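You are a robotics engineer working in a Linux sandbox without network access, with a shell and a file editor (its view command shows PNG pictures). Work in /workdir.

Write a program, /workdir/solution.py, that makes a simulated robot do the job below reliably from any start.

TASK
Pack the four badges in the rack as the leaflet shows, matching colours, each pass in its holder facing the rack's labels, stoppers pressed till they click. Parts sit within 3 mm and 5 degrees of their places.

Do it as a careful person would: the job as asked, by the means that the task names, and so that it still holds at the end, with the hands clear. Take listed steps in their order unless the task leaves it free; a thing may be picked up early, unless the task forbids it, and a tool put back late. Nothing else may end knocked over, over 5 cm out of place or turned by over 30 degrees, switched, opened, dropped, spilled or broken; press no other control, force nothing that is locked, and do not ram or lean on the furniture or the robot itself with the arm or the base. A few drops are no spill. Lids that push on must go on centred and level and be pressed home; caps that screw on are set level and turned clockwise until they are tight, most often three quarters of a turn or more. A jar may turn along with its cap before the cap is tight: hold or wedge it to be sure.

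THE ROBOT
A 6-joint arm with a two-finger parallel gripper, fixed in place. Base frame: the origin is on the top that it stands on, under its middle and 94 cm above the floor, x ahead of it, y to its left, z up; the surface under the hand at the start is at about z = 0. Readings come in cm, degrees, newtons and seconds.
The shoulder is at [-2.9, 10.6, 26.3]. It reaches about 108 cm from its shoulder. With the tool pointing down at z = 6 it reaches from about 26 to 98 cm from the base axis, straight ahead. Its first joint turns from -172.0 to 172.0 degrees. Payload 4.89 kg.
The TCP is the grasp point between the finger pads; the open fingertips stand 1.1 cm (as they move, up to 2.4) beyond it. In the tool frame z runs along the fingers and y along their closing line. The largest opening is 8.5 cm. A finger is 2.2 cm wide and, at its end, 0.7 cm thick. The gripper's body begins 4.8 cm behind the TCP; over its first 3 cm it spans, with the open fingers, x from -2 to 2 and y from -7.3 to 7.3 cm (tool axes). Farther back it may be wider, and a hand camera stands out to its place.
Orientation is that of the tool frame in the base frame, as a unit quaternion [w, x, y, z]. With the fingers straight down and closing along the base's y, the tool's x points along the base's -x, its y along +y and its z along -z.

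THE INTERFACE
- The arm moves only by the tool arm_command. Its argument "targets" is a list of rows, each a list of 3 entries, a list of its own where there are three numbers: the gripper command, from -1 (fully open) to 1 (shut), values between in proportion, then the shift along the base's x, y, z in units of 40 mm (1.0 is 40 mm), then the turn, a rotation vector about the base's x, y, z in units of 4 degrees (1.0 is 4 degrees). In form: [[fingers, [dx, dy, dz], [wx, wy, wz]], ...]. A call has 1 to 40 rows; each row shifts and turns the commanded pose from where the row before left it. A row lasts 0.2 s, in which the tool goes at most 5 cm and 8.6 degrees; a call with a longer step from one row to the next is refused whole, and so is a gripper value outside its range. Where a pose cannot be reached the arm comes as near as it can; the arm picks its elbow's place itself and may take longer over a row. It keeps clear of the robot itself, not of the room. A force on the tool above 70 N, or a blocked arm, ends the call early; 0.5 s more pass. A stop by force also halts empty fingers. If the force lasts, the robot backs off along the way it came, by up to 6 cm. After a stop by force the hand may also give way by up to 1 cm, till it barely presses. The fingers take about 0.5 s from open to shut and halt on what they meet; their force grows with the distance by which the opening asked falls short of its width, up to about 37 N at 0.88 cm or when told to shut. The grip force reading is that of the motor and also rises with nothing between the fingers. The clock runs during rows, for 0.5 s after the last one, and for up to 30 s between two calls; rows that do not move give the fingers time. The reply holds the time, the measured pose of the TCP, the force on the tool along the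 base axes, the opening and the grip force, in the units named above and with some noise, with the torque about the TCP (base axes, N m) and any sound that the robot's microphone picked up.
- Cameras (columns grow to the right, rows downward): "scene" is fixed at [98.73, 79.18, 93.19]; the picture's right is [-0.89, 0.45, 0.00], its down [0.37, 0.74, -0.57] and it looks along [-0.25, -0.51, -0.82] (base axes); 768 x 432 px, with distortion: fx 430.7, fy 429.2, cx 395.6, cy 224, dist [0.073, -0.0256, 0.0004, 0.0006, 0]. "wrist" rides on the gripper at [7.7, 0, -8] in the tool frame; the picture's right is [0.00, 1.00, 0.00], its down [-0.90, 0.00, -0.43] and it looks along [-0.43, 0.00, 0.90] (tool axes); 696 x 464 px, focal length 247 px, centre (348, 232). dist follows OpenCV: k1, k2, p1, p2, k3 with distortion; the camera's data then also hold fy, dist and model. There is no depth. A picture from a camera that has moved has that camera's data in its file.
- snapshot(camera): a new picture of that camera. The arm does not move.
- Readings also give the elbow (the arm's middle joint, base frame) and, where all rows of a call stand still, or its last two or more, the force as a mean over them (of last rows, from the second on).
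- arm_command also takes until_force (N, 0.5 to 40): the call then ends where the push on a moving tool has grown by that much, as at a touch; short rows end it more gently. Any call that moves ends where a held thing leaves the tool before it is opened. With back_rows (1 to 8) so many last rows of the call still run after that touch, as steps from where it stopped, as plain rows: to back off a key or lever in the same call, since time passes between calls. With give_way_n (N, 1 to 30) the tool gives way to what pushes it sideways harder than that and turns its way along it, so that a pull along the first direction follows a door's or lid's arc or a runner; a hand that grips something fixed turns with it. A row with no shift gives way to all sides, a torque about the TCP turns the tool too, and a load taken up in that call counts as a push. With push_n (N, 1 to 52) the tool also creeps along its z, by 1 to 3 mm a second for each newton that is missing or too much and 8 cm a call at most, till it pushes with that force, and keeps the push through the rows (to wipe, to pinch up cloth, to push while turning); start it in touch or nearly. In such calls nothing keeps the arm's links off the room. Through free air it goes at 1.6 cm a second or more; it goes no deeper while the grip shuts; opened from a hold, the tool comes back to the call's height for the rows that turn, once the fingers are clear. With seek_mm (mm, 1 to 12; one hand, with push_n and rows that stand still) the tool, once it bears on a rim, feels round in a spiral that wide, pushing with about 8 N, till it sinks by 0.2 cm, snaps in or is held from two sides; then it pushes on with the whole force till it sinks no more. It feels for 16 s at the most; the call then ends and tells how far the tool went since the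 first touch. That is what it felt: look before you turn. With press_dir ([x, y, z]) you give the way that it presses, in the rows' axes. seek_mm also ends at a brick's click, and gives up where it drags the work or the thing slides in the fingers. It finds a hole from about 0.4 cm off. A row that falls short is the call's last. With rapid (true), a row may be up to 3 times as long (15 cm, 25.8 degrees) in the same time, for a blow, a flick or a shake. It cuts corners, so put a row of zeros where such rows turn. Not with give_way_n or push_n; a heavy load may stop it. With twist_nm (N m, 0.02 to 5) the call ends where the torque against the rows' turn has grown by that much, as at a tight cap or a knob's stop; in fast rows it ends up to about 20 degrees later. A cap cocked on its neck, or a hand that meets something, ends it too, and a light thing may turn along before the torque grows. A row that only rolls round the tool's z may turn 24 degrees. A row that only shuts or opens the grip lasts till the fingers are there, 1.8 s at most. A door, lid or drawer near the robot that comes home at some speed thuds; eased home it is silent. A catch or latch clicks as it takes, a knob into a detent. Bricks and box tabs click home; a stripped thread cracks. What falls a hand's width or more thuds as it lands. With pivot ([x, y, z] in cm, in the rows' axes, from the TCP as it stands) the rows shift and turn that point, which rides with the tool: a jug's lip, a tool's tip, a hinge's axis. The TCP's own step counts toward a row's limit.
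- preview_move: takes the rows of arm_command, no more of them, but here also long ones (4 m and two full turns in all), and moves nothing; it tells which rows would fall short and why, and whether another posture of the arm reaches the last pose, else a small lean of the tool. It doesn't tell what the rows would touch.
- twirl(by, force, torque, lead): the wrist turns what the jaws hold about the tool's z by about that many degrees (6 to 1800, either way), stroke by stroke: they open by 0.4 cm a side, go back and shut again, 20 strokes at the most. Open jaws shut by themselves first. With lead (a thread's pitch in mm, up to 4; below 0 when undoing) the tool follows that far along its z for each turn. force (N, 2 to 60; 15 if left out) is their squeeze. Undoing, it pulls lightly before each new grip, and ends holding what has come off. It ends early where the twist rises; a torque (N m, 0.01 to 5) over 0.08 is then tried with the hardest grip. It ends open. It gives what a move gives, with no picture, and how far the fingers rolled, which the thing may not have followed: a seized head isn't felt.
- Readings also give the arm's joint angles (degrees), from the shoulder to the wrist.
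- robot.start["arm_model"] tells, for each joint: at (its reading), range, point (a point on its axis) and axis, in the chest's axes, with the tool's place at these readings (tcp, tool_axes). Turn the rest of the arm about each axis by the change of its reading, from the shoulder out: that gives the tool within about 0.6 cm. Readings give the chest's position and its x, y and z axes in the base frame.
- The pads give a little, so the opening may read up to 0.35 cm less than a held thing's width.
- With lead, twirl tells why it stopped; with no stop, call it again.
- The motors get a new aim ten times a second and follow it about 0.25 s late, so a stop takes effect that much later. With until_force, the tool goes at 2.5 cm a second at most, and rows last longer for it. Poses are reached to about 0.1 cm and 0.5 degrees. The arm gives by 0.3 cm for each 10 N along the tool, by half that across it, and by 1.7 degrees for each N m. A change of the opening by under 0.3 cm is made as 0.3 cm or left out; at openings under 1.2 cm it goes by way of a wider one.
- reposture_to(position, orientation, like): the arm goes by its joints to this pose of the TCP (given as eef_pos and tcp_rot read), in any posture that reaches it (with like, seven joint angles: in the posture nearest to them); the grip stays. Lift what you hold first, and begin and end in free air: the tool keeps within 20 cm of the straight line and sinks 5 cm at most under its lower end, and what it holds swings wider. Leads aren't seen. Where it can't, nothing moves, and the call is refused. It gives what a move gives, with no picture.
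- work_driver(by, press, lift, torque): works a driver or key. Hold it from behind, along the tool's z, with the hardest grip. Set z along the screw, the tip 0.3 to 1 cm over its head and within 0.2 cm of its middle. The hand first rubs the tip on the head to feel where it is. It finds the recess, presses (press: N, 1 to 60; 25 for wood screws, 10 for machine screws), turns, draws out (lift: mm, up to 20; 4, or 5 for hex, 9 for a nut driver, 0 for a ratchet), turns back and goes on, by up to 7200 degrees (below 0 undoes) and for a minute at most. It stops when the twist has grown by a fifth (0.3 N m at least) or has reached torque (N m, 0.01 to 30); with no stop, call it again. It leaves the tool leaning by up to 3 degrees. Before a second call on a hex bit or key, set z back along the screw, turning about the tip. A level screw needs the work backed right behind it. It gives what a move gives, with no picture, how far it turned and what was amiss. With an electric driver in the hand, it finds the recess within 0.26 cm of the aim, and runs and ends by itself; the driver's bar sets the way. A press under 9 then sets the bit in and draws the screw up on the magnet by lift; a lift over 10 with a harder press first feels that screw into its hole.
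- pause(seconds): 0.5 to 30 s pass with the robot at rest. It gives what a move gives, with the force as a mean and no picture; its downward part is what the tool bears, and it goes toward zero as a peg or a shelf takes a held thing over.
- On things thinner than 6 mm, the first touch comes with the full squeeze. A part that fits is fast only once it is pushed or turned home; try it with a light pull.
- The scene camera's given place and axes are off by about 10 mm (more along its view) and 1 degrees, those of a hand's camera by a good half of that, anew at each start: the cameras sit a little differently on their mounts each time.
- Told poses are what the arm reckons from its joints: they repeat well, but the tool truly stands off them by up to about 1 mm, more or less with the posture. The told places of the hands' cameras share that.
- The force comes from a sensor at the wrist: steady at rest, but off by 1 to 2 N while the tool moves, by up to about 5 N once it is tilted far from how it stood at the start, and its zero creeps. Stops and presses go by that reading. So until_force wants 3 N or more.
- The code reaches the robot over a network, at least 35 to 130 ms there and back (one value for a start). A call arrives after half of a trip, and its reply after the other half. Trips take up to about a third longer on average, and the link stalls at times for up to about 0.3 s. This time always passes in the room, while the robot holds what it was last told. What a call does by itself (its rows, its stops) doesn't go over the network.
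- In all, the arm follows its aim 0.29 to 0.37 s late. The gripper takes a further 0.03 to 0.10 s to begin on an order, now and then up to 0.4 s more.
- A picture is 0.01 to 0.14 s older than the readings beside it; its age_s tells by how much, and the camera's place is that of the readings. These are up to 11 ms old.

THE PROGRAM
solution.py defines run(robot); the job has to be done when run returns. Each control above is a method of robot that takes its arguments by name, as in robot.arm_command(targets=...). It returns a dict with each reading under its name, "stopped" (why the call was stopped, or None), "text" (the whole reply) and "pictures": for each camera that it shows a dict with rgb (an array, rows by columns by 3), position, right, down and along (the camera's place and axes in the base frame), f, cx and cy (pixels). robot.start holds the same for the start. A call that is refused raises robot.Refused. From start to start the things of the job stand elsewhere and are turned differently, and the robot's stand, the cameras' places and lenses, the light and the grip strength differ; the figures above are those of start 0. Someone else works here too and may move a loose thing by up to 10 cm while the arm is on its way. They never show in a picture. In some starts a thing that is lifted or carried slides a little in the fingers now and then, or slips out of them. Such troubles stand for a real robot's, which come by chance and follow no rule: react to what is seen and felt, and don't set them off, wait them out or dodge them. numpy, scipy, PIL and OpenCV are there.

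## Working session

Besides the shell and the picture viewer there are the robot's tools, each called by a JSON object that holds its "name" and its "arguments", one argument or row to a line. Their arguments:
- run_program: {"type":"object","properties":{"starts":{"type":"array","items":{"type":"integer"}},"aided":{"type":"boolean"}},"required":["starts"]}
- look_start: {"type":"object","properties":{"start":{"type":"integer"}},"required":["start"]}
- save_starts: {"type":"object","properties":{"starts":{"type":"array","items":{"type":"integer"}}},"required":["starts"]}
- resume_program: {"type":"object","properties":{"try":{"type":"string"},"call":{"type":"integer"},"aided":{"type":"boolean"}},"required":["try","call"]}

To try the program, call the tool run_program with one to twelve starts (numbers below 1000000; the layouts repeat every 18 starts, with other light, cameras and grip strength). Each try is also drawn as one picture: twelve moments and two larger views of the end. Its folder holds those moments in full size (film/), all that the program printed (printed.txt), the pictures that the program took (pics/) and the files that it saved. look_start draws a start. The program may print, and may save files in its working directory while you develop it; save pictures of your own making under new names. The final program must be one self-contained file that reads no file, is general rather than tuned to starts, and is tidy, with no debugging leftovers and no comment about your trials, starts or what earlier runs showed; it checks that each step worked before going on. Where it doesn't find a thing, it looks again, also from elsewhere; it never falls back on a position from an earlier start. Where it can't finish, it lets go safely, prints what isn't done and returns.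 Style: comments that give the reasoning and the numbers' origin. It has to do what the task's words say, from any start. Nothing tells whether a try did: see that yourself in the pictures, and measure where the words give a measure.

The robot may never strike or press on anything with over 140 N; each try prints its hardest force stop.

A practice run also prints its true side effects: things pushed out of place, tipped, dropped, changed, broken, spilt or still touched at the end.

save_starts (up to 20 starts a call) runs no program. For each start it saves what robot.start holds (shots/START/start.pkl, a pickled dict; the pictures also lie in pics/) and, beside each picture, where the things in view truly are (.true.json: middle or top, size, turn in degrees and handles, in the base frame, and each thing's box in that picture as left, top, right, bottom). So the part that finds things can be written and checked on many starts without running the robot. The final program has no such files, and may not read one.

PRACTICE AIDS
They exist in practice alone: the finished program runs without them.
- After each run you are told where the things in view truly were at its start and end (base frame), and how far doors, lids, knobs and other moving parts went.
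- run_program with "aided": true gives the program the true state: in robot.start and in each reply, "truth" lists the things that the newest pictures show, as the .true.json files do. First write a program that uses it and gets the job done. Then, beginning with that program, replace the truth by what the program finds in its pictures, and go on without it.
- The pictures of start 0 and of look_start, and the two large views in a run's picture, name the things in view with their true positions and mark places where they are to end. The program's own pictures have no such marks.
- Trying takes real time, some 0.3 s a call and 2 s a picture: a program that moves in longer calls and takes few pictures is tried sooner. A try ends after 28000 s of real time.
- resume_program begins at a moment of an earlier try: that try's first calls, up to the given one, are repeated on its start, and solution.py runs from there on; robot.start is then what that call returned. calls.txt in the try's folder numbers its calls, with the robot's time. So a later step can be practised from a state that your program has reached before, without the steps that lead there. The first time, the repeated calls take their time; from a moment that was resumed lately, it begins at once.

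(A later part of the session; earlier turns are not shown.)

```bash
cd /workdir && cat src/g_pack.py
```

```text
# -------------------------------------------------------------------------------- packing

CARRY = 26.5                            # a part's top over its pocket: the tallest clears the sleeves, the camera sees the rack
LAST_RESORT = -0.25                     # a clearance that uses up what the arm's model has in hand
# Where to try, in cm along and across the pocket, as long as a part lands on a rim.
FEEL = [(0, 0), (0, 0), (0.3, 0), (-0.3, 0), (0, 0.2), (0, -0.2), (0.6, 0), (-0.6, 0), (1.0, 0), (-1.0, 0)]


class Packer:
    def __init__(self, robot):
        self.arm = Arm(robot)
        self.kit = Kit(self.arm)
        self.grasp = None               # the tool's pose in the frame of the thing that it holds
        self.origin = None              # where that thing was taken from, and by which hold

    def pocket(self, k, turned):
        return self.kit.rack @ shift(POCKET_X[k]) @ turn(z=turned)

    def plan(self, kind, pose, name, pockets, most, aside=0):
        """(grasp, pocket, turn) with the least lean that serves both to take a part and to put it in."""
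        room, hold = self.kit.room(name), kind.hold
        heights = (1.2 if kind is SLEEVE else RIM + hold.depth - hold.top, CARRY - hold.top)
        for pair in itertools.batched((shift(aside) @ grasp for grasp in grasps(hold, most)), 2):
            options = []
            for grasp in pair:
                way_in = [above(pose @ grasp, z) for z in (0, 2, 4)] + [raised(pose @ grasp, max(hold.top + 2, 6))]
                if room.admits(way_in, hold.opening):
                    roll = inverse(pose @ grasp)[5]
                    for k, turned in itertools.product(pockets, (0,) if kind in MARKS else (0, 180)):
                        tools = [self.pocket(k, turned) @ shift(z=z) @ grasp for z in heights]
                        if self.kit.room(name, k).admits(tools, hold.opening):
                            # The far pockets come first, since the arm would have to lean over the near ones.
                            way = abs(self.arm.joints[5] - roll) + abs(roll - inverse(tools[0])[5])
                            options.append((-reach_of(tools[0]) // 3, way, (grasp, k, turned)))
            if options:
                return min(options, key=lambda option: option[:2])[2]
        return None

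    def hover(self, pose, grasp, hold):
        """Brings the open hand just over a grasp and takes a picture there."""
        _TAG[0] = 'hover'  #DBG
        self.arm.grip(hold.opening)
        self.arm.travel(above(pose @ grasp, hold.depth + 3), self.kit.room())
        return self.arm.look()

    def take(self, pose, grasp, hold, slack, askew=False):
        """Goes down on a thing and grips it; gives it up again if the width isn't right.

        A thing that lies askew to the pads shows its width only once it is lifted enough to tip into line.
        """
        arm, tool = self.arm, pose @ grasp
        # Across a sleeve's width the jaws have only 0.1 cm to spare, so they feel their way over it.
        for _ in range(9 if hold.opening - hold.width < 0.5 else 1):
            arm.straight(above(tool, hold.depth + 2.5))
            torque = arm.reply["ft_torque"]
            if arrived := arm.straight(tool, step=0.3, until_force=5) or gap(arm.pose, tool)[0] < 0.2:
                break
            # The twist tells which finger has landed; the hand shifts that way.
            side = np.sign(np.cross(UP, np.subtract(arm.reply["ft_torque"], torque)) @ tool[:3, 1])
            log('! landed', side, arm.pose[2, 3] - tool[2, 3], np.subtract(arm.reply["ft_torque"], torque))  #DBG
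            tool = tool @ shift(y=0.08 * side)
        if arrived:
            arm.grip(0)
        # The pads line the thing up between them; in their plane it stays as it stood.
        move, spin = step_between(np.eye(4), inv(tool) @ arm.pose)
        if arrived and askew:
            arm.rise(4, step=0.5)
        if not arrived or abs(arm.opening - hold.width) > min(slack, hold.width * 0.6):
            felt = f"the grip read {arm.opening} cm" if arrived else arm.reply["stopped"]
            self.let_go(hold)
            raise Lost(felt)
        self.grasp, arm.held = grasp @ shift(move[0], 0, move[2]) @ turn(y=spin[1]), arm.opening
        self.origin = pose, hold

    def lift(self, kind):
        arm = self.arm
        _TAG[0] = 'gripped ' + kind.name; self.arm.look(); _HELD[:] = kind.name, self.grasp, kind.size[2]; tcheck('gripped', kind.name, self.arm.pose @ inv(self.grasp), kind.size[2])  #DBG
        arm.load = apply(inv(self.grasp), filled([kind.body], 2.5))
        if not arm.rise(max(kind.size[2] + 2, 6), step=1.5):
            raise Trouble(f"stopped while lifting: {arm.reply['stopped']}")

    def let_go(self, hold):
        _HELD[:] = []  #DBG
        self.arm.grip(hold.opening if hold.width > 1 else 1.6)
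        self.arm.straight(above(self.arm.aim, hold.depth + 3))

    def bring(self, kind, k, turned):
        """Carries the held part over its pocket, and sees that the rack is still there."""
        def go_over():
            arm.travel(self.pocket(k, turned) @ shift(z=CARRY - height) @ self.grasp, kit.room())

        arm, kit = self.arm, self.kit
        half_x, half_y, height = kind.size
        moved = np.inf
        for _ in range(4):
            go_over()
            _TAG[0] = 'over pocket'  #DBG
            view, pose = arm.look(), arm.pose @ inv(self.grasp)
            tcheck('carried', kind.name, pose, height)  #DBG
            if kind is SLEEVE and (slid := slid_sleeve(view, pose)) is not None:
                log('! slid in hand', *step_between(pose, slid)); tcheck('carried', kind.name, slid, height)  #DBG
                pose, self.grasp = slid, inv(slid) @ arm.pose
                go_over()
            held = [(pose, [block(0, 0, half_x, half_y + 0.2, -0.5, height)])]
            seen = kit.rack if moved < 1 else confirm(view, RACK, kit.rack, kit.rack_hiders(held))
            if seen is not None:
                kit.rack = seen
                return self.pocket(k, turned)
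            moved = kit.study_rack()
        raise Trouble("the rack does not stay in its place")

    def put(self, place, x, y, z, step=0.5, force=6):
        """Moves the held part's foot to a spot in the place's frame, or to a touch; returns the height it got to."""
        self.arm.straight(place @ shift(x, y, z) @ self.grasp, step, until_force=force)
        log('   foot', (x, y, z), apply(inv(place) @ self.arm.pose @ inv(self.grasp), (0, 0, 0)))  #DBG
        return self.foot()

    def enter(self, place, y, rim, depth, firm=4):
        """Lowers the held part past a rim, feeling round if it lands on it; returns the x that worked."""
        for attempt, (dx, dy) in enumerate(FEEL):
            if self.put(place, dx, y + dy, rim + 2.0) > rim + 2.5:
                raise Trouble("something is in the way over the pocket")
            foot = self.put(place, dx, y + dy, rim - depth, 0.15, force=4)
            if rim - depth + 0.15 <= foot < rim - 0.15:     # in the rim's chamfer, which will centre it
                foot = self.put(place, dx, y + dy, rim - depth - 0.3, 0.15, force=firm)
            if foot < rim - depth + 0.15:
                return dx
            self.arm.rise(1.2)
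            if attempt == 0:
                self.gauge(place, rim)
        raise Trouble("the part would not go in")

    def gauge(self, place, rim):
        """Sets the held part down on the rim's front wall, to feel how far it has slid in the fingers."""
        self.put(place, 0, 0.9, rim + 2.0)
        foot = self.put(place, 0, 0.9, rim - 0.4, 0.15, force=4)
        log('! gauge', foot - rim)  #DBG
        if foot > rim + 0.1:
            self.grasp = raised(self.grasp, foot - rim)
        self.arm.rise(1.0)

    def insert_sleeve(self, place):
        x = self.enter(place, 0, 4.0, 1.0, firm=15)
        if not 0.5 < self.put(place, x / 2, 0, 0, 0.2, force=12) < 2.5:
            raise Trouble("the sleeve did not come down on its pocket's floor")

    def insert_bundle(self, place):
        # The gripped plate lies 0.1 behind the bundle's middle.
        x = self.enter(place, -0.1, RIM, 1.0)
        foot = RIM + 0.25 + BUNDLE.hold.depth - BUNDLE.hold.top
        if self.put(place, x, -0.1, foot, 0.4, force=5) > foot + 0.3:
            raise Trouble("the bundle stuck in its sleeve")

    def insert_pass(self, place):
        """The holder's slot is 0.18 wide and the holder has 0.25 of play, so the slot can't be aimed
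        at.  The pass goes down in front of the holder's plate, backs up to it and follows it in."""
        self.enter(place, 0.45, RIM, 2.0)
        for x in (0, 0.25, -0.25, 0.5, -0.5, 0.8, -0.8):
            self.put(place, x, 0.3, 10.6)
            self.put(place, x, -0.18, 10.6, 0.2)
            if self.put(place, x, -0.18, 8.6, 0.12, force=3.5) < 8.8:
                break
            self.put(place, x, -0.18, 10.6)
        else:
            raise Trouble("the pass did not find its holder's slot")
        foot = RIM + 0.25 + PASS.hold.depth - PASS.hold.top
        self.put(place, x, 0.05, 8.3, 0.2, force=3.5)
        if self.put(place, x, 0.05, foot, 0.25, force=3.5) > foot + 0.3:
            raise Trouble("the pass stuck in its holder")
        # The holder may have landed 0.35 off the middle.  The pass, with 0.14 of play in it, shoves it back.
        for x in (0.2, -0.2, 0.14, -0.14, 0):
            self.put(place, x, 0.05, foot, 0.1, force=3.5)

    def insert_stopper(self, place):
        """Returns whether it clicked; that takes about 20 N."""
        self.enter(place, 0, RIM, 0.35, firm=10)
        self.arm.rise(-3.0, 0.12, until_force=28)
        return bool(self.arm.reply.get("heard"))

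    def press(self, opening, height, force):
        """Lowers the empty fingertips to a height, or until they press with a force; returns how low they got."""
        def tips():
            return apply(arm.pose, [(x, 0, finger_tip(opening)) for x in (-1.1, 1.1)])[:, 2].min()

        arm = self.arm
        arm.grip(opening)
        start = arm.aim
        arm.rise(height - tips(), 0.25, until_force=force)
        reached = tips()
        log('   pressed', reached, arm.reply.get('heard'))  #DBG
        arm.straight(start)
        return reached

    def foot(self):
        """The height of the held part's foot, or of where it would be."""
        return (self.arm.pose @ inv(self.grasp))[2, 3]

    def insert(self, kind, k, turned):
        """Gets the held part into its place at pocket k; returns whether something clicked."""
        method = (self.insert_sleeve, self.insert_bundle, self.insert_pass, self.insert_stopper)[STEPS.index(kind)]
        for tries_left in (2, 1, 0):
            place = self.bring(kind, k, turned)
            try:
                return method(place)
            except Lost:
                # From so low a part can only have fallen into its place.
                if self.foot() > {SLEEVE: 3.5, PASS: 9.0}.get(kind, RIM - 0.2):
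                    raise
                return False
            except Trouble as trouble:
                log('! insert', trouble)  #DBG
                self.arm.rise(CARRY - kind.size[2] - self.foot(), step=1)
                if not tries_left:
                    raise
                self.kit.study_rack()

    def install(self, kind, k, turned):
        """Puts the held part in at pocket k, lets go of it, and feels that it has gone all the way down."""
        clicked = self.insert(kind, k, turned)
        self.let_go(kind.hold)
        # Half open, the fingertips bear on a sleeve's walls; shut, they fit between them.
        opening, top, force = {SLEEVE: (1.2, RIM, 12), STOPPER: (0, RIM + 1.1, 30)}.get(kind, (0, RIM, 6))
        for tries_left in () if clicked else (1, 0):
            reached = self.press(opening, top - 0.3 - force / 30, force)
            if kind not in MARKS and reached < top - 0.45:
                raise Lost(f"the {kind.name} was not felt in its place")
            if reached < top + 0.3:
                break
            if not tries_left:
                raise Stuck(f"a {kind.name} stands too high in its place")
        self.kit.packed[k] += 1
        _TAG[0] = 'placed ' + kind.name; self.arm.look(); tcheck(f'placed {bool(clicked)}', kind.name, self.pocket(k, turned) @ shift(z={SLEEVE: 1.2, BUNDLE: 1.5, PASS: 1.9, STOPPER: 12.2}[kind]), kind.size[2])  #DBG

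    def pack_from(self, kind):
        """Takes one more part from its stand to the rack."""
        kit, stand = self.kit, self.kit.stands[kind]
        if not stand.studied:
            kit.study(kind)
        open_pockets = [k for k in range(4) if kit.packed[k] == STEPS.index(kind)]

        def plan(slot, most):
            pockets = [k for k in open_pockets if stand.parts[slot][0] in (None, kit.labels[k])]
            # A pass that has fallen into the stand may lean on this one, so it is then gripped by its outer half.
            outward = -np.sign((inv(stand.part(slot)) @ stand.pose)[0, 3]) * (kind is PASS and bool(kit.strays))
            return self.plan(kind, stand.part(slot), (kind, slot), pockets, most, 1.4 * outward)

        slots = sorted(stand.parts, key=lambda slot: reach_of(stand.part(slot)))
        slot, chosen = next(((slot, found) for slot in slots if (found := plan(slot, 30))), (None, None))
        if not chosen:
            if len(slots) < 4 and any(self.pull_nearer(stand, lambda: all(plan(slot, most) for slot in slots[::-1]))
                                      for most in (20, 30)):
                return
            slot, chosen = next(((slot, found) for slot in slots if (found := plan(slot, 55))), (None, None))
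        if not chosen:
            raise Trouble(f"no {kind.name} is within reach")
        grasp, k, turned = chosen
        log('== take', kind.name, slot, stand.parts[slot], 'pocket', k, 'lean', np.degrees(np.arccos(-grasp[2, 2])))  #DBG
        pose = self.approach(stand, inv(stand.pose) @ stand.part(slot), grasp, kind.hold)
        with self.minding(Stray(kind, stand.parts.pop(slot)[0])):
            self.take(pose, grasp, kind.hold, 0.12)
            self.lift(kind)
            self.install(kind, k, turned)

    @contextlib.contextmanager
    def minding(self, stray):
        """If the work on a part fails, sets it down again unless it has fallen, and looks where it is."""
        try:
            yield
        except Trouble:
            self.put_back()
            self.look_for(stray)
            raise

    def put_back(self):
        """Sets down what the hand holds where it came from."""
        with contextlib.suppress(Lost):
            if self.arm.held:
                log('! put back')  #DBG
                pose, hold = self.origin
                self.arm.travel(raised(pose @ self.grasp, 8), self.kit.room())
                self.arm.straight(raised(pose @ self.grasp, -0.4), step=0.3, until_force=4)
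                self.let_go(hold)

    def look_for(self, stray):
        """Finds a part that the hand has just lost or set down."""
< truncated lines 288-403 >
...strokes[-2:])):
                continue
            for tool in tools:
                if room.admits([stroke @ tool for stroke in strokes] + [raised(strokes[-1] @ tool, 5)], 0):
                    log('== drag', kind.name, length, bearing, 'lean', np.degrees(np.arccos(-tool[2, 2])))  #DBG
                    with self.minding(stray):
                        arm.grip(0)
                        arm.travel(raised(tool, 5), kit.room())
                        arm.straight(raised(tool, -0.8), step=0.2, until_force=4)
                        if gap(arm.pose, tool)[0] > 0.6:
                            raise Trouble(f"the fingertips did not come down on the {kind.name}")
                        arm.follow([], rest=4, push_n=8, press_dir=[0, 0, -1])
                        arm.straight(strokes[-1] @ arm.aim, step=0.3, push_n=8, press_dir=[0, 0, -1])
                    stray.pose = strokes[-1] @ pose
                    self.look_for(stray)
                    return True
        return False

    def set_down(self, berth):
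        """Lowers the held part to a touch; if it lands on a gap's wall, it tries to either side."""
        arm = self.arm
        arm.travel(raised(berth @ self.grasp, 5), self.kit.room())
        for aside in (0, 0.4, -0.4, 0.8, -0.8):
            tool = berth @ shift(y=aside) @ self.grasp
            arm.straight(raised(tool, 3))
            arm.straight(raised(tool, -0.4), step=0.3, until_force=4)
            log('! set down', aside, arm.pose[2, 3] - tool[2, 3])  #DBG
            if arm.pose[2, 3] < tool[2, 3] + 1:
                return
            arm.rise(1)

    def approach(self, stand, where, grasp, hold):
        """Hovers over a pose in a stand's frame and sees that the stand is still there; returns that pose."""
        view = self.hover(stand.pose @ where, grasp, hold)
        seen = confirm(view, stand.kind.stand, stand.pose, self.kit.stand_hiders(stand))
        if seen is not None:
            stand.pose = seen
        elif self.kit.study(stand.kind) > 1:
            raise Trouble(f"the stand of the {stand.kind.name}s has been moved")
        else:
            self.hover(stand.pose @ where, grasp, hold)
        if hold is stand.kind.hold: tcheck('to take', stand.kind.name, stand.pose @ where, stand.kind.size[2])  #DBG
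        return stand.pose @ where

    def pull_nearer(self, stand, good):
        """Slides a stand the shortest free way to where good() holds.  Returns whether it did."""
        start = stand.pose
        inward = np.degrees(np.arctan2(*(SHOULDER - start[:3, 3])[1::-1]))
        moves = itertools.product(range(2, 19, 2), range(-60, 61, 20), range(-75, 76, 15))
        for length, bearing, spin in sorted(moves, key=lambda m: m[0] + abs(m[1]) / 60 + abs(m[2]) / 8):
            goal = shift(*apply(turn(z=inward + bearing), (length, 0, 0))) @ start @ turn(z=spin)
            if self.slides_freely(stand, goal):
                stand.pose = goal
                fine = good()
                stand.pose = start
                if fine and self.slide(stand, goal):
                    stand.home = start if stand.home is None else stand.home
                    return True
        return False

    def slides_freely(self, stand, goal):
        kind = stand.kind
        room = self.kit.room(kind, *((kind, slot) for slot in stand.parts))
        rim = filled([block(0, 0, *kind.base, 1.5, 1.5)], 1.5)
        gaps = [room.distance(apply(between(stand.pose, goal, t), rim)).min() for t in np.linspace(0, 1, 9)]
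        return min(gaps) > min(1.0, gaps[0] - 0.1) and self.kit.on_table(apply(goal, corners_of(*block(0, 0, 7, 6, 0, 0))))

    def slide(self, stand, goal):
        """Slides a stand by an empty slot's wall.  Returns False if there is no such grip."""
        kind, start = stand.kind, stand.pose
        rooms = []
        for stand.pose in (goal, between(start, goal, 0.5), start):
            rooms.insert(0, (stand.pose, self.kit.room(kind)))
        spots = [shift(x + along, y + np.sign(y) * kind.handle_offset)
                 for along in (0, -1, 1, -2, 2) for x, y in kind.slots if (x, y) not in stand.parts]
        grips = [spot @ grasp for grasp in grasps(kind.handle, 50) for spot in spots]
        for spare, grasp in itertools.product((0.3, LAST_RESORT), grips):
            if (all(room.admits([pose @ grasp, raised(pose @ grasp, 4.5)], kind.handle.opening, spare)
                    for pose, room in rooms) and abs(inverse(start @ grasp)[5] - inverse(goal @ grasp)[5]) < 120):
                break
        else:
            return False
        log('== slide', kind.name, xyy(inv(start) @ goal), grasp[:2, 3], 'lean', np.degrees(np.arccos(-grasp[2, 2])))  #DBG
        self.take(self.approach(stand, np.eye(4), grasp, kind.handle), grasp, kind.handle, 0.3)
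        rows = 1 + int(max(np.divide(gap(stand.pose, goal), (0.5, 2))))
        way = [between(stand.pose, goal, (k + 1) / rows) @ self.grasp for k in range(rows)]
        try:
            self.arm.follow(way, until_force=12)
        finally:
            reached = self.arm.pose @ inv(self.grasp)
            stand.pose = flat(*reached[:2, 3], yaw_of(reached))
            log('! slid', xyy(inv(goal) @ reached), self.arm.reply['stopped'] and 'stopped')  #DBG
            self.arm.grip(kind.handle.opening)
            self.let_go(kind.handle)
        return True

    def pack_stopper(self):
        """Takes one more stopper to the rack; the farthest pocket, which is the hardest to serve, has first pick."""
        kit = self.kit
        if not kit.stoppers:
            kit.seek_stoppers()
        pockets = sorted((k for k in range(4) if kit.packed[k] == 3), key=lambda k: -reach_of(self.pocket(k, 0)))
        plans = ((n, self.plan(STOPPER, pose, (STOPPER, n), [k], most))
                 for k in pockets for most in (0, 10, 20, 35) for n, pose in enumerate(kit.stoppers))
        n, chosen = next((plan for plan in plans if plan[1]), (0, None))
        if not chosen:
            return self.fetch_stopper(n, pockets[0])
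        grasp, k, turned = chosen
        log('== take stopper', xyy(kit.stoppers[n]), 'pocket', k, 'lean', np.degrees(np.arccos(-grasp[2, 2])))  #DBG
        with self.at_stopper(n, grasp, STOPPER.hold) as pose:
            self.take(pose, grasp, STOPPER.hold, 0.12)
        with self.minding(Stray(STOPPER, None)):
            self.lift(STOPPER)
            self.install(STOPPER, k, turned)

    @contextlib.contextmanager
    def at_stopper(self, n, grasp, hold):
        """Hovers over a stopper and gives its exact pose; if the work on it fails, looks where it went."""
        kit = self.kit
        view = self.hover(kit.stoppers[n], grasp, hold)
        pose = kit.stoppers.pop(n)
        fit = locate([view], STOPPER_HEAD, pose, 1.5, 10, lambda _: kit.hiders(), wooden=False)
        log('stopper check', xyy(inv(pose) @ fit.pose), fit.support)  #DBG
        try:
            if fit.support < FOUND:
                raise Trouble("a stopper is not where it was")
            tcheck('to take', 'stopper', fit.pose, 1.7)  #DBG
            yield fit.pose
        except Trouble:
            kit.refind_stopper(pose, 14)
            raise

    def roomiest(self, n, options, spare):
        """Of (cost, grasp, hold) for a stopper, the (grasp, hold) that best keeps the arm clear; or None."""
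        pose, room, merits = self.kit.stoppers[n], self.kit.room((STOPPER, n)), []
        for cost, grasp, hold in options:
            if room.admits([pose @ grasp, raised(pose @ grasp, 6)], hold.opening, spare):
                merits.append((min(room.clearance(inverse(pose @ grasp), hold.opening), 0.75) - cost, (grasp, hold)))
        log('roomiest', len(merits), max([m[0] for m in merits], default=0))  #DBG
        return max(merits, key=lambda merit: merit[0], default=(0, None))[1]

    def drag_stopper(self, n):
        """Draws a stopper that no grip reaches nearer, with the shut fingertips pressing on its near end."""
        arm, kit, pose = self.arm, self.kit, self.kit.stoppers[n]
        end = min((shift(x, 0, STOPPER.hold.top) for x in (-3.9, 3.9)), key=lambda end: reach_of(pose @ end))
        inward = (SHOULDER - apply(pose @ end, (0, 0, 0))) * (1, 1, 0)
        outward = np.degrees(np.arctan2(-inward[1], -inward[0])) - yaw_of(pose)
        hold = Hold(STOPPER.hold.top, 0, 0, 0)
        # The hand leans away from the robot, so the lower finger's outer edge is what touches.
        touches = [(abs(skew) / 400, end @ turn(z=outward + skew) @ turn(y=-lean) @ turn(z=90 * side) @ DOWN
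                    @ shift(0, -0.7 * side, -finger_tip(0)), hold)
                   for skew in range(-30, 31, 10) for lean in range(20, 56, 5) for side in (-1, 1)]
        grasp, _ = self.roomiest(n, touches, LAST_RESORT) or (None, None)
        stroke = shift(*inward * 2 / np.linalg.norm(inward))    # the fingertips slide too: it follows by 0.4 cm
        if grasp is None or not kit.room((STOPPER, n)).admits([stroke @ pose @ grasp], 0, LAST_RESORT):
            raise Trouble("a stopper lies out of reach")
        log('== drag stopper', xyy(pose), 'lean', np.degrees(np.arccos(-grasp[2, 2])))  #DBG
        with self.at_stopper(n, grasp, hold) as pose:
            arm.straight(raised(pose @ grasp, 1))
            if not arm.straight(raised(pose @ grasp, -0.5), step=0.1, until_force=4):
                arm.straight(stroke @ arm.aim, step=0.3, until_force=15)
            arm.rise(4)
        kit.refind_stopper(pose, 10)

    def fetch_stopper(self, n, k):
        """Takes a stopper that lies far off or hemmed in by any grip, and lays it where pocket k can be served."""
        kit, pose, room = self.kit, self.kit.stoppers[n], self.kit.room((STOPPER, n))
        # Farther off its middle than 2 cm, a skew grip would squeeze it out of the fingers.
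        chosen = self.roomiest(n, (
            (abs(skew) / 400 + abs(x) / 40 + (1 + grasp[2, 2]) / 3, shift(x) @ turn(z=skew) @ grasp,
             STOPPER.hold._replace(opening=4.0 + abs(skew) / 13))
            for x in (0, -2, 2) for skew in range(-30, 31, 15) for grasp in grasps(STOPPER.hold, 55)), 0.05)
        if not chosen:
            return self.drag_stopper(n)
        grasp, hold = chosen
        for goal in kit.free_places(pose, 6, 4, (STOPPER, n)):
            if (room.admits([goal @ grasp, raised(goal @ grasp, 6)], hold.opening, 0.5)
                    and room.admits([raised(goal, z) @ next(grasps(STOPPER.hold, 0)) for z in (1.5, 12)], 8.5, 1.5)
                    and self.plan(STOPPER, goal, (STOPPER, n), [k], 35)):
                break
        else:
            raise Trouble("there is no free place to lay a stopper")
        log('== fetch stopper', xyy(pose), 'to', xyy(goal), xyy(grasp), 'lean', np.degrees(np.arccos(-grasp[2, 2])))  #DBG
        with self.at_stopper(n, grasp, hold) as pose:
            self.take(pose, grasp, hold, 1.2)
        with self.minding(Stray(STOPPER, None)):
            self.lift(STOPPER)
            self.arm.travel(raised(goal @ self.grasp, 5), kit.room())
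            self.put(goal, 0, 0, -0.2, 0.3, force=4)
            self.let_go(hold)
        kit.refind_stopper(goal, 8)

    def restore(self, stand):
        """Slides an emptied stand back to where it was pulled from."""
        if not self.slide(stand, stand.home):
            print(f"Not done: the stand of the {stand.kind.name}s could not be put back.")
        elif gap(stand.pose, stand.home)[0] > 2:
            raise Trouble("a stand stopped short of its place")
        stand.home = None

    def advance(self):
        kit, kind = self.kit, STEPS[min(self.kit.packed)]
        if not kit.explored:
            return kit.explore()
        away = [stand for stand in kit.stands.values() if stand.home is not None and not stand.parts]
        if self.arm.blocked:            # only the leaflet is tall enough for that: it may have been moved
            self.arm.blocked = False
            kit.find_leaflet(kit.survey())
        if any(stray.fresh and self.pack_stray(stray) for stray in list(kit.strays)):
            return
        if kit.strays and not (kit.stoppers if kind is STOPPER else kit.stands[kind].parts):
            # With its neighbours gone, a part may be easier to see and to grip.
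            stray = min(kit.strays, key=lambda stray: stray.searches)
            stray.searches += 1
            if stray.searches > 2:
                raise Stuck(f"a {kind.name} has fallen where it can't be found or gripped")
            kit.track_down(stray, stray.spot)
        elif away:
            self.restore(away[0])
        elif kind is STOPPER:
            self.pack_stopper()
        else:
            self.pack_from(kind)

    def pack(self):
        effort = collections.Counter()  # spent on each part: a setback counts three times as much as a step
        while min(self.kit.packed) < 4:
            effort[sum(self.kit.packed)] += 1
            try:
                self.advance()
            except Trouble as trouble:
                _HELD[:] = []; log('! setback', trouble); _TAG[0] = 'setback'; self.arm.look(); log('! truth', [(t['name'][:12], t['centre'], t['tilt']) for t in _TRUTH[0] or [] if t['tilt'] > 4])  #DBG
                if self.arm.held:
                    raise
                effort[sum(self.kit.packed)] += 2
                print("Setback:", trouble)
            if max(effort.values()) > 18:
                raise Stuck("too many tries at one part")

    def withdraw(self):
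        """Sets down what the hand still holds where it came from, and takes the hand clear."""
        arm = self.arm
        with contextlib.suppress(Trouble):
            self.put_back()
        with contextlib.suppress(Trouble):
            high = perch(arm.pose, 30)
            if high is not None:
                arm.travel(forward(high)[0], self.kit.room())

    def report(self):
        for k, done in enumerate(self.kit.packed):
            if done < 4:
                print(f"Not done: badge {k + 1} of 4 lacks its", ", ".join(kind.name for kind in STEPS[done:]))
        if min(self.kit.packed) == 4:
            print("All four badges are packed.")


def run(robot):
    packer = Packer(robot)
    _P[0] = packer  #DBG
    try:
        packer.pack()
    except (Trouble, Stuck) as trouble:
        log('TROUBLE', trouble)  #DBG
        _TAG[0] = 'trouble'; packer.arm.look(); log('! truth', [(t['name'][:12], t['centre'], t['tilt']) for t in _TRUTH[0] or [] if t['tilt'] > 4])  #DBG
        print("Stopped:", trouble)
    except Exception as error:          # whatever went wrong, the hand still has to let go safely
        import traceback; log('TROUBLE', traceback.format_exc())  #DBG
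        print("Stopped by an unforeseen error:", repr(error))
    packer.withdraw()
    packer.report()
    _TAG[0] = 'end'; packer.kit.rack is None or packer.kit.look_at(packer.kit.rack[:3, 3], yaw_of(packer.kit.rack) - 90, 12, 42, span=32 * packer.kit.rack[:3, 0]); log('cpu', time.process_time())  #DBG
```

```bash
cd /workdir && sed -n 286,405p src/g_pack.py
```

```text
    def look_for(self, stray):
        """Finds a part that the hand has just lost or set down."""
        _HELD[:] = []; log('! lost', self.arm.pose[:3, 3], [(t['name'][:12], t['centre'], t['tilt']) for t in _TRUTH[0] or [] if t['tilt'] > 4])  #DBG
        spot = self.arm.pose[:3, 3]
        self.arm.rise(np.clip(22 - spot[2], 0, 8))
        if stray not in self.kit.strays:
            self.kit.strays.append(stray)
        self.kit.track_down(stray, spot)

    def pack_stray(self, stray):
        """Takes a fallen part to the rack, or first stands it up.  Returns False if no grip serves."""
        kit, kind, stray.fresh = self.kit, stray.kind, False
        pockets = [k for k in range(4) if kit.packed[k] == STEPS.index(kind) and stray.colour in (None, kit.labels[k])]

        def plan(pose):
            return self.plan(kind, pose, stray, pockets, 55)

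        if kind is STOPPER and stray.pose[2, 2] > 0.98 and stray.pose[2, 3] < 0.3:     # it lies as the others do
            kit.strays.remove(stray)
            kit.stoppers.append(flat(*stray.pose[:2, 3], yaw_of(stray.pose)))
            return True
        # A pass that slants more than the hand can is gripped askew, by well under the pads' angle of friction.
        top = shift(z=kind.hold.top - kind.hold.depth / 2)
        for askew in (0, 12, -12, 24, -24) if kind is PASS else (0,):
            pose = stray.pose @ top @ turn(x=askew) @ inv(top)
            if chosen := plan(pose):
                break
        else:
            return self.stand_up(stray, plan)
        grasp, k, turned = chosen
        log('== take stray', kind.name, 'askew', askew, 'pocket', k, 'lean', np.degrees(np.arccos(-grasp[2, 2])))  #DBG
        with self.minding(stray):
            self.take_stray(stray, pose, grasp, kind.hold, 0.12, askew)
            self.install(kind, k, turned)
        return True

    def take_stray(self, stray, pose, grasp, hold, slack, askew=False):
        self.hover(pose, grasp, hold)
        self.take(pose, grasp, hold, slack, askew)
        self.kit.strays.remove(stray)
        self.lift(stray.kind)

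    def berths(self, stray, plan):
        """Places to stand a fallen part up in, from which plan(pose) finds a grip on its top."""
        kit = self.kit
        if stray.kind not in MARKS:
            places = list(filter(plan, itertools.islice(kit.handy_places(stray, 5, 2), 64)))
            # Let go within 40 degrees of upright, a stopper settles on its plug.
            return places if stray.kind is SLEEVE else [laid(place, a) for a in (0, 12, -12, 25, -25) for place in places]
        # A flat part stands in the gap between two slots of the sleeves' empty stand, and leans either way.
        kit.study(SLEEVE)
        gaps = [kit.stands[SLEEVE].pose @ shift(0, y, 1.0) @ turn(z=side) for y in (0, -3.8, 3.8) for side in (-90, 90)]
        ways = [(place, [lean for lean in (-20, 20) if plan(place @ turn(x=lean))]) for place in gaps]
        # Where only one way will do, it is set down with a bias to that side.
        return [place @ turn(x=0.3 * sum(leans)) for count in (2, 1) for place, leans in ways if len(leans) == count]

    def beds(self, stray):
        """Places to lay a fallen part down in the open: on either face, or on a side unless it is flat."""
        half_x, half_y, height = stray.kind.size
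        for place in itertools.islice(self.kit.handy_places(stray, 4, height / 2), 400):
            if stray.kind is STOPPER:
                yield from (laid(place, angle) for angle in (90, -90, 105, -105))
            for rest in {SLEEVE: (0, 180, 90, 270), BUNDLE: (0, 180)}.get(stray.kind, ()):
                yield place @ shift(0, height / 2, half_x if rest % 180 else half_y) @ turn(x=90) @ turn(z=rest)

    def stand_up(self, stray, plan):
        """Stands a fallen part up; if no grip serves for that, lays it where one does.  Returns whether it could."""
        def serves(pose, grasp, hold):
            tool = pose @ grasp
            # Down at a stopper's height, a hand that leans by over 50 degrees meets the table.
            return ((stray.kind is not STOPPER or tool[2, 2] < -0.64)
                    and room.admits([tool, above(tool, 2), above(tool, 4.5), raised(tool, 9)], hold.opening, 0.05))

        def moves(places):
            return ((place, pick) for place in places for pick in picks if serves(place, *pick))

        room = self.kit.room(stray)
        grips = grasps_by_ends() if stray.kind is STOPPER else list(grasps_fallen(stray.kind))
        picks = [grip for grip in grips if serves(stray.pose, *grip)]
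        log('! picks', len(picks))  #DBG
        if not picks:
            return stray.kind is not PASS and self.drag(stray, lambda pose: any(serves(pose, *grip) for grip in grips))
        berths = self.berths(stray, plan)
        room = self.kit.room(stray)
        berth, pick = next(moves(berths), (None, None))
        if not pick:
            onward = [grip for grip in grips if any(serves(place, *grip) for place in berths)]
            log('! onward', len(berths), len(onward))  #DBG
            beds = (bed for bed in self.beds(stray) if any(serves(bed, *grip) for grip in onward))
            berth, pick = next(moves(beds), (None, None))
        if not pick:
            return False
        log('== stand up', stray.kind.name, berth[:3, 3], berth[2, 2], 'grasp', pick[0][:3, 3], 'lean', np.degrees(np.arccos(-pick[0][2, 2])))  #DBG
        with self.minding(stray):
            self.take_stray(stray, stray.pose, *pick, 0.5)
            self.set_down(berth)
            _TAG[0] = 'set down'; self.arm.look(); tcheck('set', stray.kind.name, self.arm.pose @ inv(self.grasp), stray.kind.size[2])  #DBG
            self.let_go(pick[1])
        stray.pose = berth
        self.look_for(stray)
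        return True

    def drag(self, stray, good):
        """Draws a hemmed-in part, under the shut fingertips, the shortest free way to where good(pose) holds.

        Returns whether it did.  Pressed with 8 N, a part follows them to within a tenth of the way.
        """
        arm, kit, kind, pose = self.arm, self.kit, stray.kind, stray.pose
        room, body = kit.room(stray), apply(pose, filled([kind.body], 0.7)).clip((-np.inf, -np.inf, 0.5))
        # A bundle rests on its lanyard, which is below its middle.
        spots = apply(pose, [(x, 0, 4.25 if kind is BUNDLE else kind.size[2] / 2) for x in (0, -2, 2)])
        tools = [tool for lean in (0, 15, 30) for spot in spots for tool in pokes(spot + kind.size[1] * UP, lean)
                 if body[:, 2].max() < 5 and room.admits([tool, raised(tool, 5)], 0)]
        for length, bearing in itertools.product((3, 5, 8, 12) if tools else (), range(0, 360, 20)):
            strokes = [shift(*apply(turn(z=bearing), (t, 0, 0))) for t in range(length + 1)]
            gaps = [room.distance(apply(stroke, body)).min() for stroke in strokes]
            if (min(gaps) < min(0.45, gaps[0] - 0.1) or not kit.on_table(apply(strokes[-1], spots))
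                    or not all(good(stroke @ pose) for stroke in strokes[-2:])):
                continue
            for tool in tools:
```

```bash
cd /workdir && cat src/c_vision.py
```

```text
# --------------------------------------------------------------------------------- seeing

def finger_tip(opening):
    """How far the fingertips stand beyond the TCP: they swing on 5.7 cm links."""
    return np.sqrt(5.715 ** 2 - (opening / 2 - 0.49) ** 2) - 3.3 + 0.1 * opening / 8.5


def hand_blocks(opening):
    """The gripper in the tool frame: pad, finger, links and palm of each side, and a box opposite the camera."""
    tip, y = finger_tip(opening), opening / 2
    side = [((-1.1, y, tip - 3.75), (1.1, y + 0.7, tip)),
            ((-1.35, y + 0.4, tip - 6.0), (1.35, y + 1.5, tip - 1.3)),
            ((-1.35, y + 0.4, tip - 6.0), (1.35, y + 3.0, tip - 4.0)),
            ((-2.0, y - 0.3, tip - 8.0), (2.0, y + 3.3, tip - 4.9)),
            ((-2.0, 0.0, -9.0), (2.0, 5.8 + 0.3 * y, -4.8))]
    mirrored = [((a[0], -b[1], a[2]), (b[0], -a[1], b[2])) for a, b in side]
    return np.array(side + mirrored + [((-5.4, -1.8, -11.9), (-2.0, 1.8, -8.2))])


def corners_of(low, high):
    return np.array(list(itertools.product(*zip(low, high))))


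class Mount:
    """Where the wrist camera sits on the tool: as the robot tells it, and as measured."""

    def __init__(self, start):
        picture, model = start["pictures"]["wrist"], start["arm_model"]
        tool = pose_of(np.add(model["tcp"], start["chest position"]), model["tool_axes"])
        self.told = inv(tool) @ camera_pose(picture)
        # One reading's turn is rough; the camera's axes on the tool are known to be these.
        self.told[:3, :3] = (turn(y=-25.45) @ turn(z=90))[:3, :3]
        self.true = self.told.copy()
        self.margin = 30                # px kept clear round the gripper until it is calibrated


def camera_pose(picture):
    return pose_of(picture["position"], [picture["right"], picture["down"], picture["along"]])


class View:
    """A wrist picture, with the tool's pose and the opening at which it was taken."""

    def __init__(self, picture, opening, mount):
        self.rgb, self.opening, self.mount = picture["rgb"], opening, mount
        self.tool = camera_pose(picture) @ inv(mount.told)
        self.f = picture["f"]
        self.centre = np.array([picture["cx"], picture["cy"]]) - 0.5    # pixel middles are whole
        # The square root evens out the grain between light and dark.
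        self.image = cv2.GaussianBlur(np.sqrt(self.rgb.astype(np.float32) + 4), (0, 0), 0.6)
        rows = cv2.blur(self.image, (1, 5))
        self.grain = float(np.median(np.linalg.norm(np.diff(rows[::3], axis=1), axis=2)))
        self._free = None

    @property
    def camera(self):
        return self.tool @ self.mount.true

    def pixels(self, in_camera):
        return in_camera[..., :2] / np.maximum(in_camera[..., 2:], 0.5) * self.f + self.centre

    def project(self, points):
        return self.pixels(apply(inv(self.camera), points))

    @property
    def free(self):
        """1 where the picture shows the room and not the gripper."""
        if self._free is None or self._free[0] != self.mount.margin:
            mask = np.zeros(self.rgb.shape[:2], np.uint8)
            for low, high in hand_blocks(self.opening):
                uv = self.pixels(apply(inv(self.mount.true), corners_of(low, high)))
                cv2.fillConvexPoly(mask, cv2.convexHull(np.round(uv).astype(np.int32)), 1)
            mask = cv2.distanceTransform(1 - mask, cv2.DIST_L2, 3) > self.mount.margin
            mask[:4] = mask[-4:] = mask[:, :4] = mask[:, -4:] = False
            self._free = self.mount.margin, mask.astype(np.uint8)
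        return self._free[1]

    def in_sight(self, points, hiders):
        """Which points are hidden from the camera by none of the (pose, blocks)."""
        seen = np.ones(len(points), bool)
        for pose, blocks in hiders:
            if len(blocks) and seen.any():
                back = inv(pose)
                seen[seen] = ~blocked(apply(back, points[seen]), apply(back, self.camera[:3, 3]), blocks)
        return seen

    def shows(self, points, hiders=()):
        """Which points lie in the picture, hidden neither by the gripper nor by the hiders."""
        in_camera = apply(inv(self.camera), points)
        u, v = np.round(self.pixels(in_camera)).astype(int).T
        rows, columns = self.free.shape
        seen = (in_camera[:, 2] > 2) & (self.free[v.clip(0, rows - 1), u.clip(0, columns - 1)] > 0)
        seen[seen] = self.in_sight(points[seen], hiders)
        return seen

    def colours(self, points):
        return sample(self.image, self.project(points)[None])[0] ** 2

    def white(self):
        """The table's colour: that of the picture's lighter part."""
        colours = self.image[::4, ::4][self.free[::4, ::4] > 0] ** 2
        return np.median(colours[colours.sum(1) >= np.percentile(colours.sum(1), 50)], 0)

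    def edges(self):
        """Each pixel's edge as its strength, 0 to 1, times the cosine and sine of twice its direction."""
        edges = doubled_slopes(self.image, 0.05 + self.grain)
        return cv2.GaussianBlur(np.dstack([edges.real, edges.imag]), (0, 0), 1.0) * self.free[..., None]

    def woodness(self):
        """0 to 1.  Wood's log(red / green) lies about 0.2 above that of the table and the floor."""
        warm = cv2.GaussianBlur(2 * np.log(self.image[..., 0] / self.image[..., 1]), (0, 0), 1)
        return np.clip((warm - np.median(warm[self.free > 0]) - 0.06) / 0.07, 0, 1)


def sample(image, uv, how=cv2.INTER_LINEAR):
    uv = uv.astype(np.float32)
    return cv2.remap(image, uv[..., 0], uv[..., 1], how, borderMode=cv2.BORDER_REPLICATE)


def doubled_slopes(image, faint):
    """exp(2i * direction) of the image's slope, fading out where that is under faint."""
    slope = cv2.Sobel(image, -1, 1, 0, scale=1 / 8) + 1j * cv2.Sobel(image, -1, 0, 1, scale=1 / 8)
    doubled = (slope ** 2).sum(2)
    return doubled / (np.abs(doubled) + faint ** 2)


def blocked(points, eye, blocks):
    """Whether the sight lines from the points to the eye pass through any of the blocks."""
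    rays = eye - points
    rays[np.abs(rays) < 1e-9] = 1e-9
    blocks = np.asarray(blocks, float)
    a = (blocks[:, 0] + 0.03 - points[:, None]) / rays[:, None]
    b = (blocks[:, 1] - 0.03 - points[:, None]) / rays[:, None]
    enter, leave = np.minimum(a, b).max(2), np.maximum(a, b).min(2)
    return ((leave > enter) & (leave > 0) & (enter < 1)).any(1)


def nearest_edges(view, uv, tangent, reach):
    """For each pixel the normal, the way along it to the likeliest edge, and a weight, 0 to 1."""
    normal = np.c_[-tangent[:, 1], tangent[:, 0]]
    steps = np.arange(-reach - 1, reach + 1.01, 0.5)
    across = uv[:, None] + normal[:, None] * steps[:, None]
    profile = sum(sample(view.image, across + k * tangent[:, None], cv2.INTER_CUBIC) for k in range(-2, 3)) / 5
    slope, steps = np.linalg.norm(profile[:, 2:] - profile[:, :-2], axis=2), steps[1:-1]
    middle = slope[:, 1:-1]
    merit = middle * np.exp(-0.5 * (steps[1:-1] / (0.6 * reach)) ** 2)
    merit *= (middle >= slope[:, 2:]) & (middle > slope[:, :-2])
    row, best = np.arange(len(uv)), merit.argmax(1) + 1
    a, b, c = (slope[row, best + k] for k in (-1, 0, 1))
    offset = steps[best] + 0.25 * (a - c) / np.minimum(a - 2 * b + c, -1e-6)
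    weight = np.clip((b - 2 * view.grain) / (0.15 + 2 * view.grain), 0, 1) * (merit.max(1) > 0)
    return normal, np.where(weight > 0, offset, 0), weight


Match = collections.namedtuple("Match", "view points tangents normal edge weight")


def match_edges(view, shape, pose, reach, hiders=()):
    """The shape's visible points, each with the picture's edge next to it (or None)."""
    points = apply(pose, shape.points)
    uv = view.project(points)
    along = view.project(points + 0.1 * shape.tangents @ pose[:3, :3].T) - uv
    length = np.linalg.norm(along, axis=1)
    seen = view.shows(points, [(pose, shape.blocks), *hiders]) & (length > 0.1)
    if not seen.any():
        return None
    normal, offset, weight = nearest_edges(view, uv[seen], along[seen] / length[seen, None], reach)
    return Match(view, shape.points[seen], shape.tangents[seen], normal, uv[seen] + normal * offset[:, None], weight)


def misfit(match, pose):
    """Pixel distances from the edges, and how they change with the thing's and the camera's pose."""
    view, points, _, normal, edge, _ = match
    to_camera = inv(view.camera) @ pose
    c = apply(to_camera, points)
    pull = np.c_[normal, -(normal * c[:, :2]).sum(1) / c[:, 2]] * (view.f / c[:, 2:])
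    own, degree = pull @ to_camera[:3, :3], np.pi / 180
    slopes = np.c_[own, np.cross(points, own) * degree, -pull, np.cross(pull, c) * degree]
    return ((view.pixels(c) - edge) * normal).sum(1), slopes


def settle(matches, pose, doubt, spread, moved):
    """Robust Gauss-Newton steps on the pose and, with twelve doubts, on the camera's mount too.

    doubt holds how unsure the first guess is (cm and degrees, in the thing's axes; 0 is fixed),
    spread the pixel distance at which an edge counts half, moved the corrections so far.
    """
    free = np.flatnonzero(doubt)
    stiffness = 1 / np.asarray(doubt, float)[free] ** 2
    for _ in range(3):
        errors, slopes = (np.concatenate(part) for part in zip(*(misfit(m, pose) for m in matches)))
        weight = np.concatenate([m.weight for m in matches]) / (1 + (errors / spread) ** 2)
        slopes, change = slopes[:, free], np.zeros(12)
        change[free] = -np.linalg.solve(slopes.T @ (slopes * weight[:, None]) + np.diag(stiffness),
                                        slopes.T @ (weight * errors) + stiffness * moved[free])
        moved += change
        pose = pose @ shift(*change[:3]) @ turn(*change[3:6])
        if len(doubt) > 6:
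            mount = matches[0].view.mount
            mount.true = mount.true @ shift(*change[6:9]) @ turn(*change[9:])
    return pose


ON_TABLE = (1.0, 1.0, 0, 0, 0, 5.0)     # doubts of a thing that can only slide and turn
CALIBRATION = ON_TABLE + (0.3,) * 6     # the same, and those of the camera's mount
NEAR, FAR = (3.5, 4), (13, 24)          # cm and degrees to search: for a thing left alone, and one that was moved
FOUND, SURE = 0.4, 0.55                 # the least support of a fit: where a thing is expected, and anywhere


class Fit:
    """A shape's pose refined on the edges in some views.

    support is the share of its visible points that lie on an edge: the lesser of the shares
    along and across it, since a thing that has slid along itself still matches its long edges.
    """

    def __init__(self, views, shape, pose, doubt=ON_TABLE, reaches=(3, 2, 2), hiders=()):
        self.pose, self.support, self.matches = pose, 0.0, []
        moved = np.zeros(12)
        for reach in reaches:
            matches = [m for m in (match_edges(v, shape, self.pose, reach, hiders) for v in views) if m]
            if not matches:
                return
            self.pose = settle(matches, self.pose, doubt, 0.2 * reach, moved)
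        hits = np.concatenate([m.weight * (np.abs(misfit(m, self.pose)[0]) < 1) for m in matches])
        along = np.concatenate([np.abs(m.tangents[:, 0]) > 0.7 for m in matches])
        self.support = min(hits[part].sum() / max(part.sum(), 6) for part in (along, ~along))
        self.matches = matches


def edge_field(views, origin, cell, size, z, wooden, hiders):
    """The edges in the level plane z as a map: strength times exp(2i * direction)."""
    y, x = np.mgrid[:size[0], :size[1]]
    grid = np.dstack([origin[0] + cell * x, origin[1] + cell * y, np.full(size, z)])
    field, total = np.zeros(size, np.complex64), np.full(size, 1e-9, np.float32)
    for view in views:
        uv = view.project(grid)
        coarse = grid[::4, ::4]
        seen = view.shows(coarse.reshape(-1, 3), hiders).reshape(coarse.shape[:2])
        if not seen.any():
            continue
        seen = np.repeat(np.repeat(seen, 4, 0), 4, 1)[:size[0], :size[1]] & (sample(view.free, uv) > 0)
        distance = np.linalg.norm(grid - view.camera[:3, 3], axis=2)
        blur = 0.4 * cell * view.f / distance[seen].min(initial=100)
        image = sample(cv2.GaussianBlur(view.image, (0, 0), blur), uv)
        edges = doubled_slopes(image, 0.4 if wooden else 0.12)
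        if wooden:
            edges *= sample(cv2.dilate(view.woodness(), np.ones((5, 5))), uv)
        weight = seen * (50 / distance) ** 3
        field += edges * weight
        total += weight
    return field / total


def search(views, shape, centre, radius, yaws, count, cell=0.4, wooden=False, hiders=(), showing=()):
    """The likeliest poses of a shape on the table, by correlating its level edges with the views'.

    showing tells for each view which of the shape's points it would show, where that is known.
    """
    points, tangents = shape.points, shape.tangents
    extent = np.linalg.norm(points[:, :2], axis=1).max()
    size = (cv2.getOptimalDFTSize(int(2 * (radius + extent) / cell) + 2),) * 2
    origin = np.asarray(centre[:2]) - cell * (size[0] // 2)
    heights = np.where(np.abs(tangents[:, 2]) < 1e-6, points[:, 2].round(2), np.nan)
    groups = [([view], seen) for view, seen in zip(views, showing)] or [(views, True)]
    layers = [(seen & (heights == z), fft.fft2(edge_field(group, origin, cell, size, z, wooden, hiders)))
              for group, seen in groups for z in np.unique(heights[heights >= 0])]
    best, best_yaw = np.full(size, -1.0), np.zeros(size)
    for yaw in yaws:
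        column, row = np.round(apply(turn(z=yaw), points)[:, :2] / cell).astype(int).T
        normal = -((tangents[:, 0] + 1j * tangents[:, 1]) * np.exp(1j * np.radians(yaw))) ** 2
        product = 0
        for here, spectrum in layers:
            stencil = np.zeros(size, np.complex64)
            np.add.at(stencil, (row[here], column[here]), normal[here])
            product = product + spectrum * fft.fft2(stencil).conj()
        score = fft.ifft2(product).real / max(sum(here.sum() for here, _ in layers), 1)
        best_yaw[score > best] = yaw
        best = np.maximum(best, score)
    y, x = np.mgrid[:size[0], :size[1]] * cell + origin[::-1, None, None]
    best[np.hypot(x - centre[0], y - centre[1]) > radius] = -1
    found = []
    for _ in range(count):
        at = np.unravel_index(best.argmax(), size)
        found.append((best[at], flat(x[at], y[at], best_yaw[at])))
        best[np.hypot(x - x[at], y - y[at]) < (3 * cell if showing else 2.0)] = -1
    return found


def locate(views, shape, pose, radius, spin, hiders, wooden=True):
    """The best fit of a shape within a radius and a turn of a pose; hiders(pose) tells what hides it.

    Edges side by side trap a fit that starts 0.3 cm off, so it starts from several likely places,
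    and again from all round the best of them.
    """
    def best(guesses, *fits):
        # A rack that is one pocket off fits as well as the true one, but it explains fewer edges.
        return max([*fits, *(Fit(views, shape, guess, hiders=hiders(guess)) for guess in guesses)],
                   key=lambda fit: fit.support * sum(len(match.points) for match in fit.matches))

    cell = 0.15 if radius < 5 else 0.3
    yaws = yaw_of(pose) + np.arange(-spin, spin + 0.1, 6 * cell)
    showing = [view.in_sight(apply(pose, shape.points), [(pose, shape.blocks), *hiders(pose)]) for view in views]
    likely = search(views, shape, pose[:2, 3], radius, yaws, 6, cell, wooden, showing=showing)
    fit = best([pose] + [guess for _, guess in likely])
    for hop in (0.5, 0.25):
        fit = best((fit.pose @ shift(x, y) for x, y in itertools.product((0, -hop, hop), repeat=2)), fit)
    return fit


def relocate(views, shape, pose, hiders):
    """The best fit of a wooden shape that is only roughly known, or that someone may have moved."""
    return locate(views, shape, locate(views, shape, pose, *FAR, hiders).pose, *NEAR, hiders)


def confirm(view, shape, pose, hiders, wooden=True):
    """The pose, slightly corrected, if one close view bears it out; None if that view leaves a doubt."""
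    fit = Fit([view], shape, pose, (0.08, 0.08, 0, 0, 0, 0.5), hiders=hiders(pose))
    # From close up few edges show, and a false fit may gain up to 0.2 on the true one.
    rival = max(locate([view], shape, pose, *reach, hiders, wooden).support for reach in (NEAR, FAR))
    log('check', xyy(inv(pose) @ fit.pose), round(rival, 2), round(fit.support, 2))  #DBG
    return fit.pose if fit.support > max(FOUND, rival - 0.22) else None


def wood_map(views, origin, cell, size):
    """The wood that the views show, from above, at about the height of the rack's walls."""
    y, x = np.mgrid[:size[0], :size[1]]
    grid = np.dstack([origin[0] + cell * x, origin[1] + cell * y, np.full(size, 2.5)])
    wood, total = np.zeros(size, np.float32), np.full(size, 1e-9, np.float32)
    for view in views:
        in_camera = apply(inv(view.camera), grid)
        uv = view.pixels(in_camera)
        steepness = view.camera[2, 3] / np.linalg.norm(in_camera, axis=2)
        weight = (in_camera[..., 2] > 2) * sample(view.free, uv, cv2.INTER_NEAREST) * steepness ** 8
        wood += weight * sample(view.woodness(), uv)
        total += weight
    return wood / total


def rough_rack(views):
    """(score, pose) of the rack, as the only bar of wood 42 cm long with bare table round it.

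    A whole rack scores over 0.9 from above and over 0.55 from afar; other wood, seen from afar, up to 0.75.
    """
    origin, cell = (-40, -110), 0.6
    wood = wood_map(views, origin, cell, (366, 260))
    y, x = np.mgrid[-43:44, -43:44] * cell
    best, pose = 0.0, None
    for yaw in range(0, 180, 3):
        along, across = np.abs(apply(turn(z=-yaw), np.dstack([x, y, 0 * x]))[..., :2]).transpose(2, 0, 1)
        bar = (along < 21) & (across < 2.2)
        ring = (along < 24) & (across < 7) & ((along > 22) | (across > 4.5))
        score = cv2.filter2D(wood, -1, (bar / bar.sum() - ring / ring.sum()).astype(np.float32))
        row, column = np.unravel_index(score.argmax(), score.shape)
        if score[row, column] > best:
            best, pose = score[row, column], flat(origin[0] + cell * column, origin[1] + cell * row, yaw)
    return best, pose


def fit_leaflet(views, pose):
    board = pose @ LEAFLET_LEAN, [block(0, -0.3, 20, 0.2, 1, 29)]   # from behind it hides its own lines
    return Fit(views, LEAFLET, pose, (2, 2, 0, 0, 0, 3), (6, 4, 3, 2), [board])


def fit_mount(views, rack, hiders=()):
    """The joint fit of the rack's pose and the camera's mount.

    Edges side by side trap it as well, most of all along the camera's view, so it starts again from all round.
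    """
    def attempt(seat, pose):
        mount.true = seat
        return Fit(views, RACK, pose, CALIBRATION, (4, 3, 2, 2), hiders), mount.true

    mount = views[0].mount
    fit, seat = attempt(mount.true, rack)
    for hop in (0.8, 0.4):
        hops = [shift(*way * hop * side) for way in (*np.eye(3), 2 * UP) for side in (-1, 1)]
        # The first fit stands unless another is clearly better.
        fit, seat = max([(fit, seat), *(attempt(step @ seat, fit.pose) for step in hops)],
                        key=lambda other: other[0].support + 0.02 * (other[0] is fit))
    mount.true = seat
    return fit


def calibrate(views, rack, leeway):
    """Measures the camera's mount on the rack, seen with the hand turned in different ways.

    Each view first finds the rack by itself, within leeway of the given pose; then one rack pose
    and one mount have to explain the edges of all of them.  Returns that joint fit.
    """
    matches = []
    for view in views:
        if view.shows(apply(rack, RACK.points)).mean() > 0.4:
            (_, pose), = search([view], RACK, rack[:2, 3], leeway, yaw_of(rack) + np.arange(-5, 6), 1, wooden=True)
            fit = Fit([view], RACK, pose, (1, 1, 1, 0, 0, 3), (4, 3, 2))
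            if fit.support > 0.4:
                matches += fit.matches
    if len(matches) < 2:
        raise Trouble("the rack shows in too few pictures to calibrate the camera")
    moved = np.zeros(12)
    for spread in (20, 4, 1):
        rack = settle(matches, rack, CALIBRATION, spread, moved)
    views[0].mount.margin = 5
    return fit_mount([match.view for match in matches], rack)


def squarely(views, pose, points, normal, hiders):
    """The views of a flat patch on a thing, as (view, weight, points, which show); a close look weighs about 1."""
    points, normal = apply(pose, points), pose[:3, :3] @ normal
    for view in views:
        sight = view.camera[:3, 3] - points.reshape(-1, 3).mean(0)
        distance = np.linalg.norm(sight)
        seen = view.shows(points.reshape(-1, 3), hiders).reshape(points.shape[:-1])
        if seen.mean() > 0.6 and sight @ normal > 0.28 * distance:
            yield view, sight @ normal / distance * (35 / distance) ** 3, points, seen


def tint(views, pose, points, normal, hiders):
    """The colour of a flat patch against the table's, as (weight, log ratios) for each view of it."""
    return [(weight, np.log(np.median(view.colours(points[seen]), 0) / view.white))
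            for view, weight, points, seen in squarely(views, pose, points, normal, hiders)]


def pattern(views, pose, lines, hiders):
    """How much the log colour varies along some lines on a face, as (weight, spread) for each full view of it."""
    return [(weight, np.log([view.colours(line) for line in points]).std(1).mean())
            for view, weight, points, seen in squarely(views, pose, lines, (0, 1, 0), hiders) if seen.all()]
```

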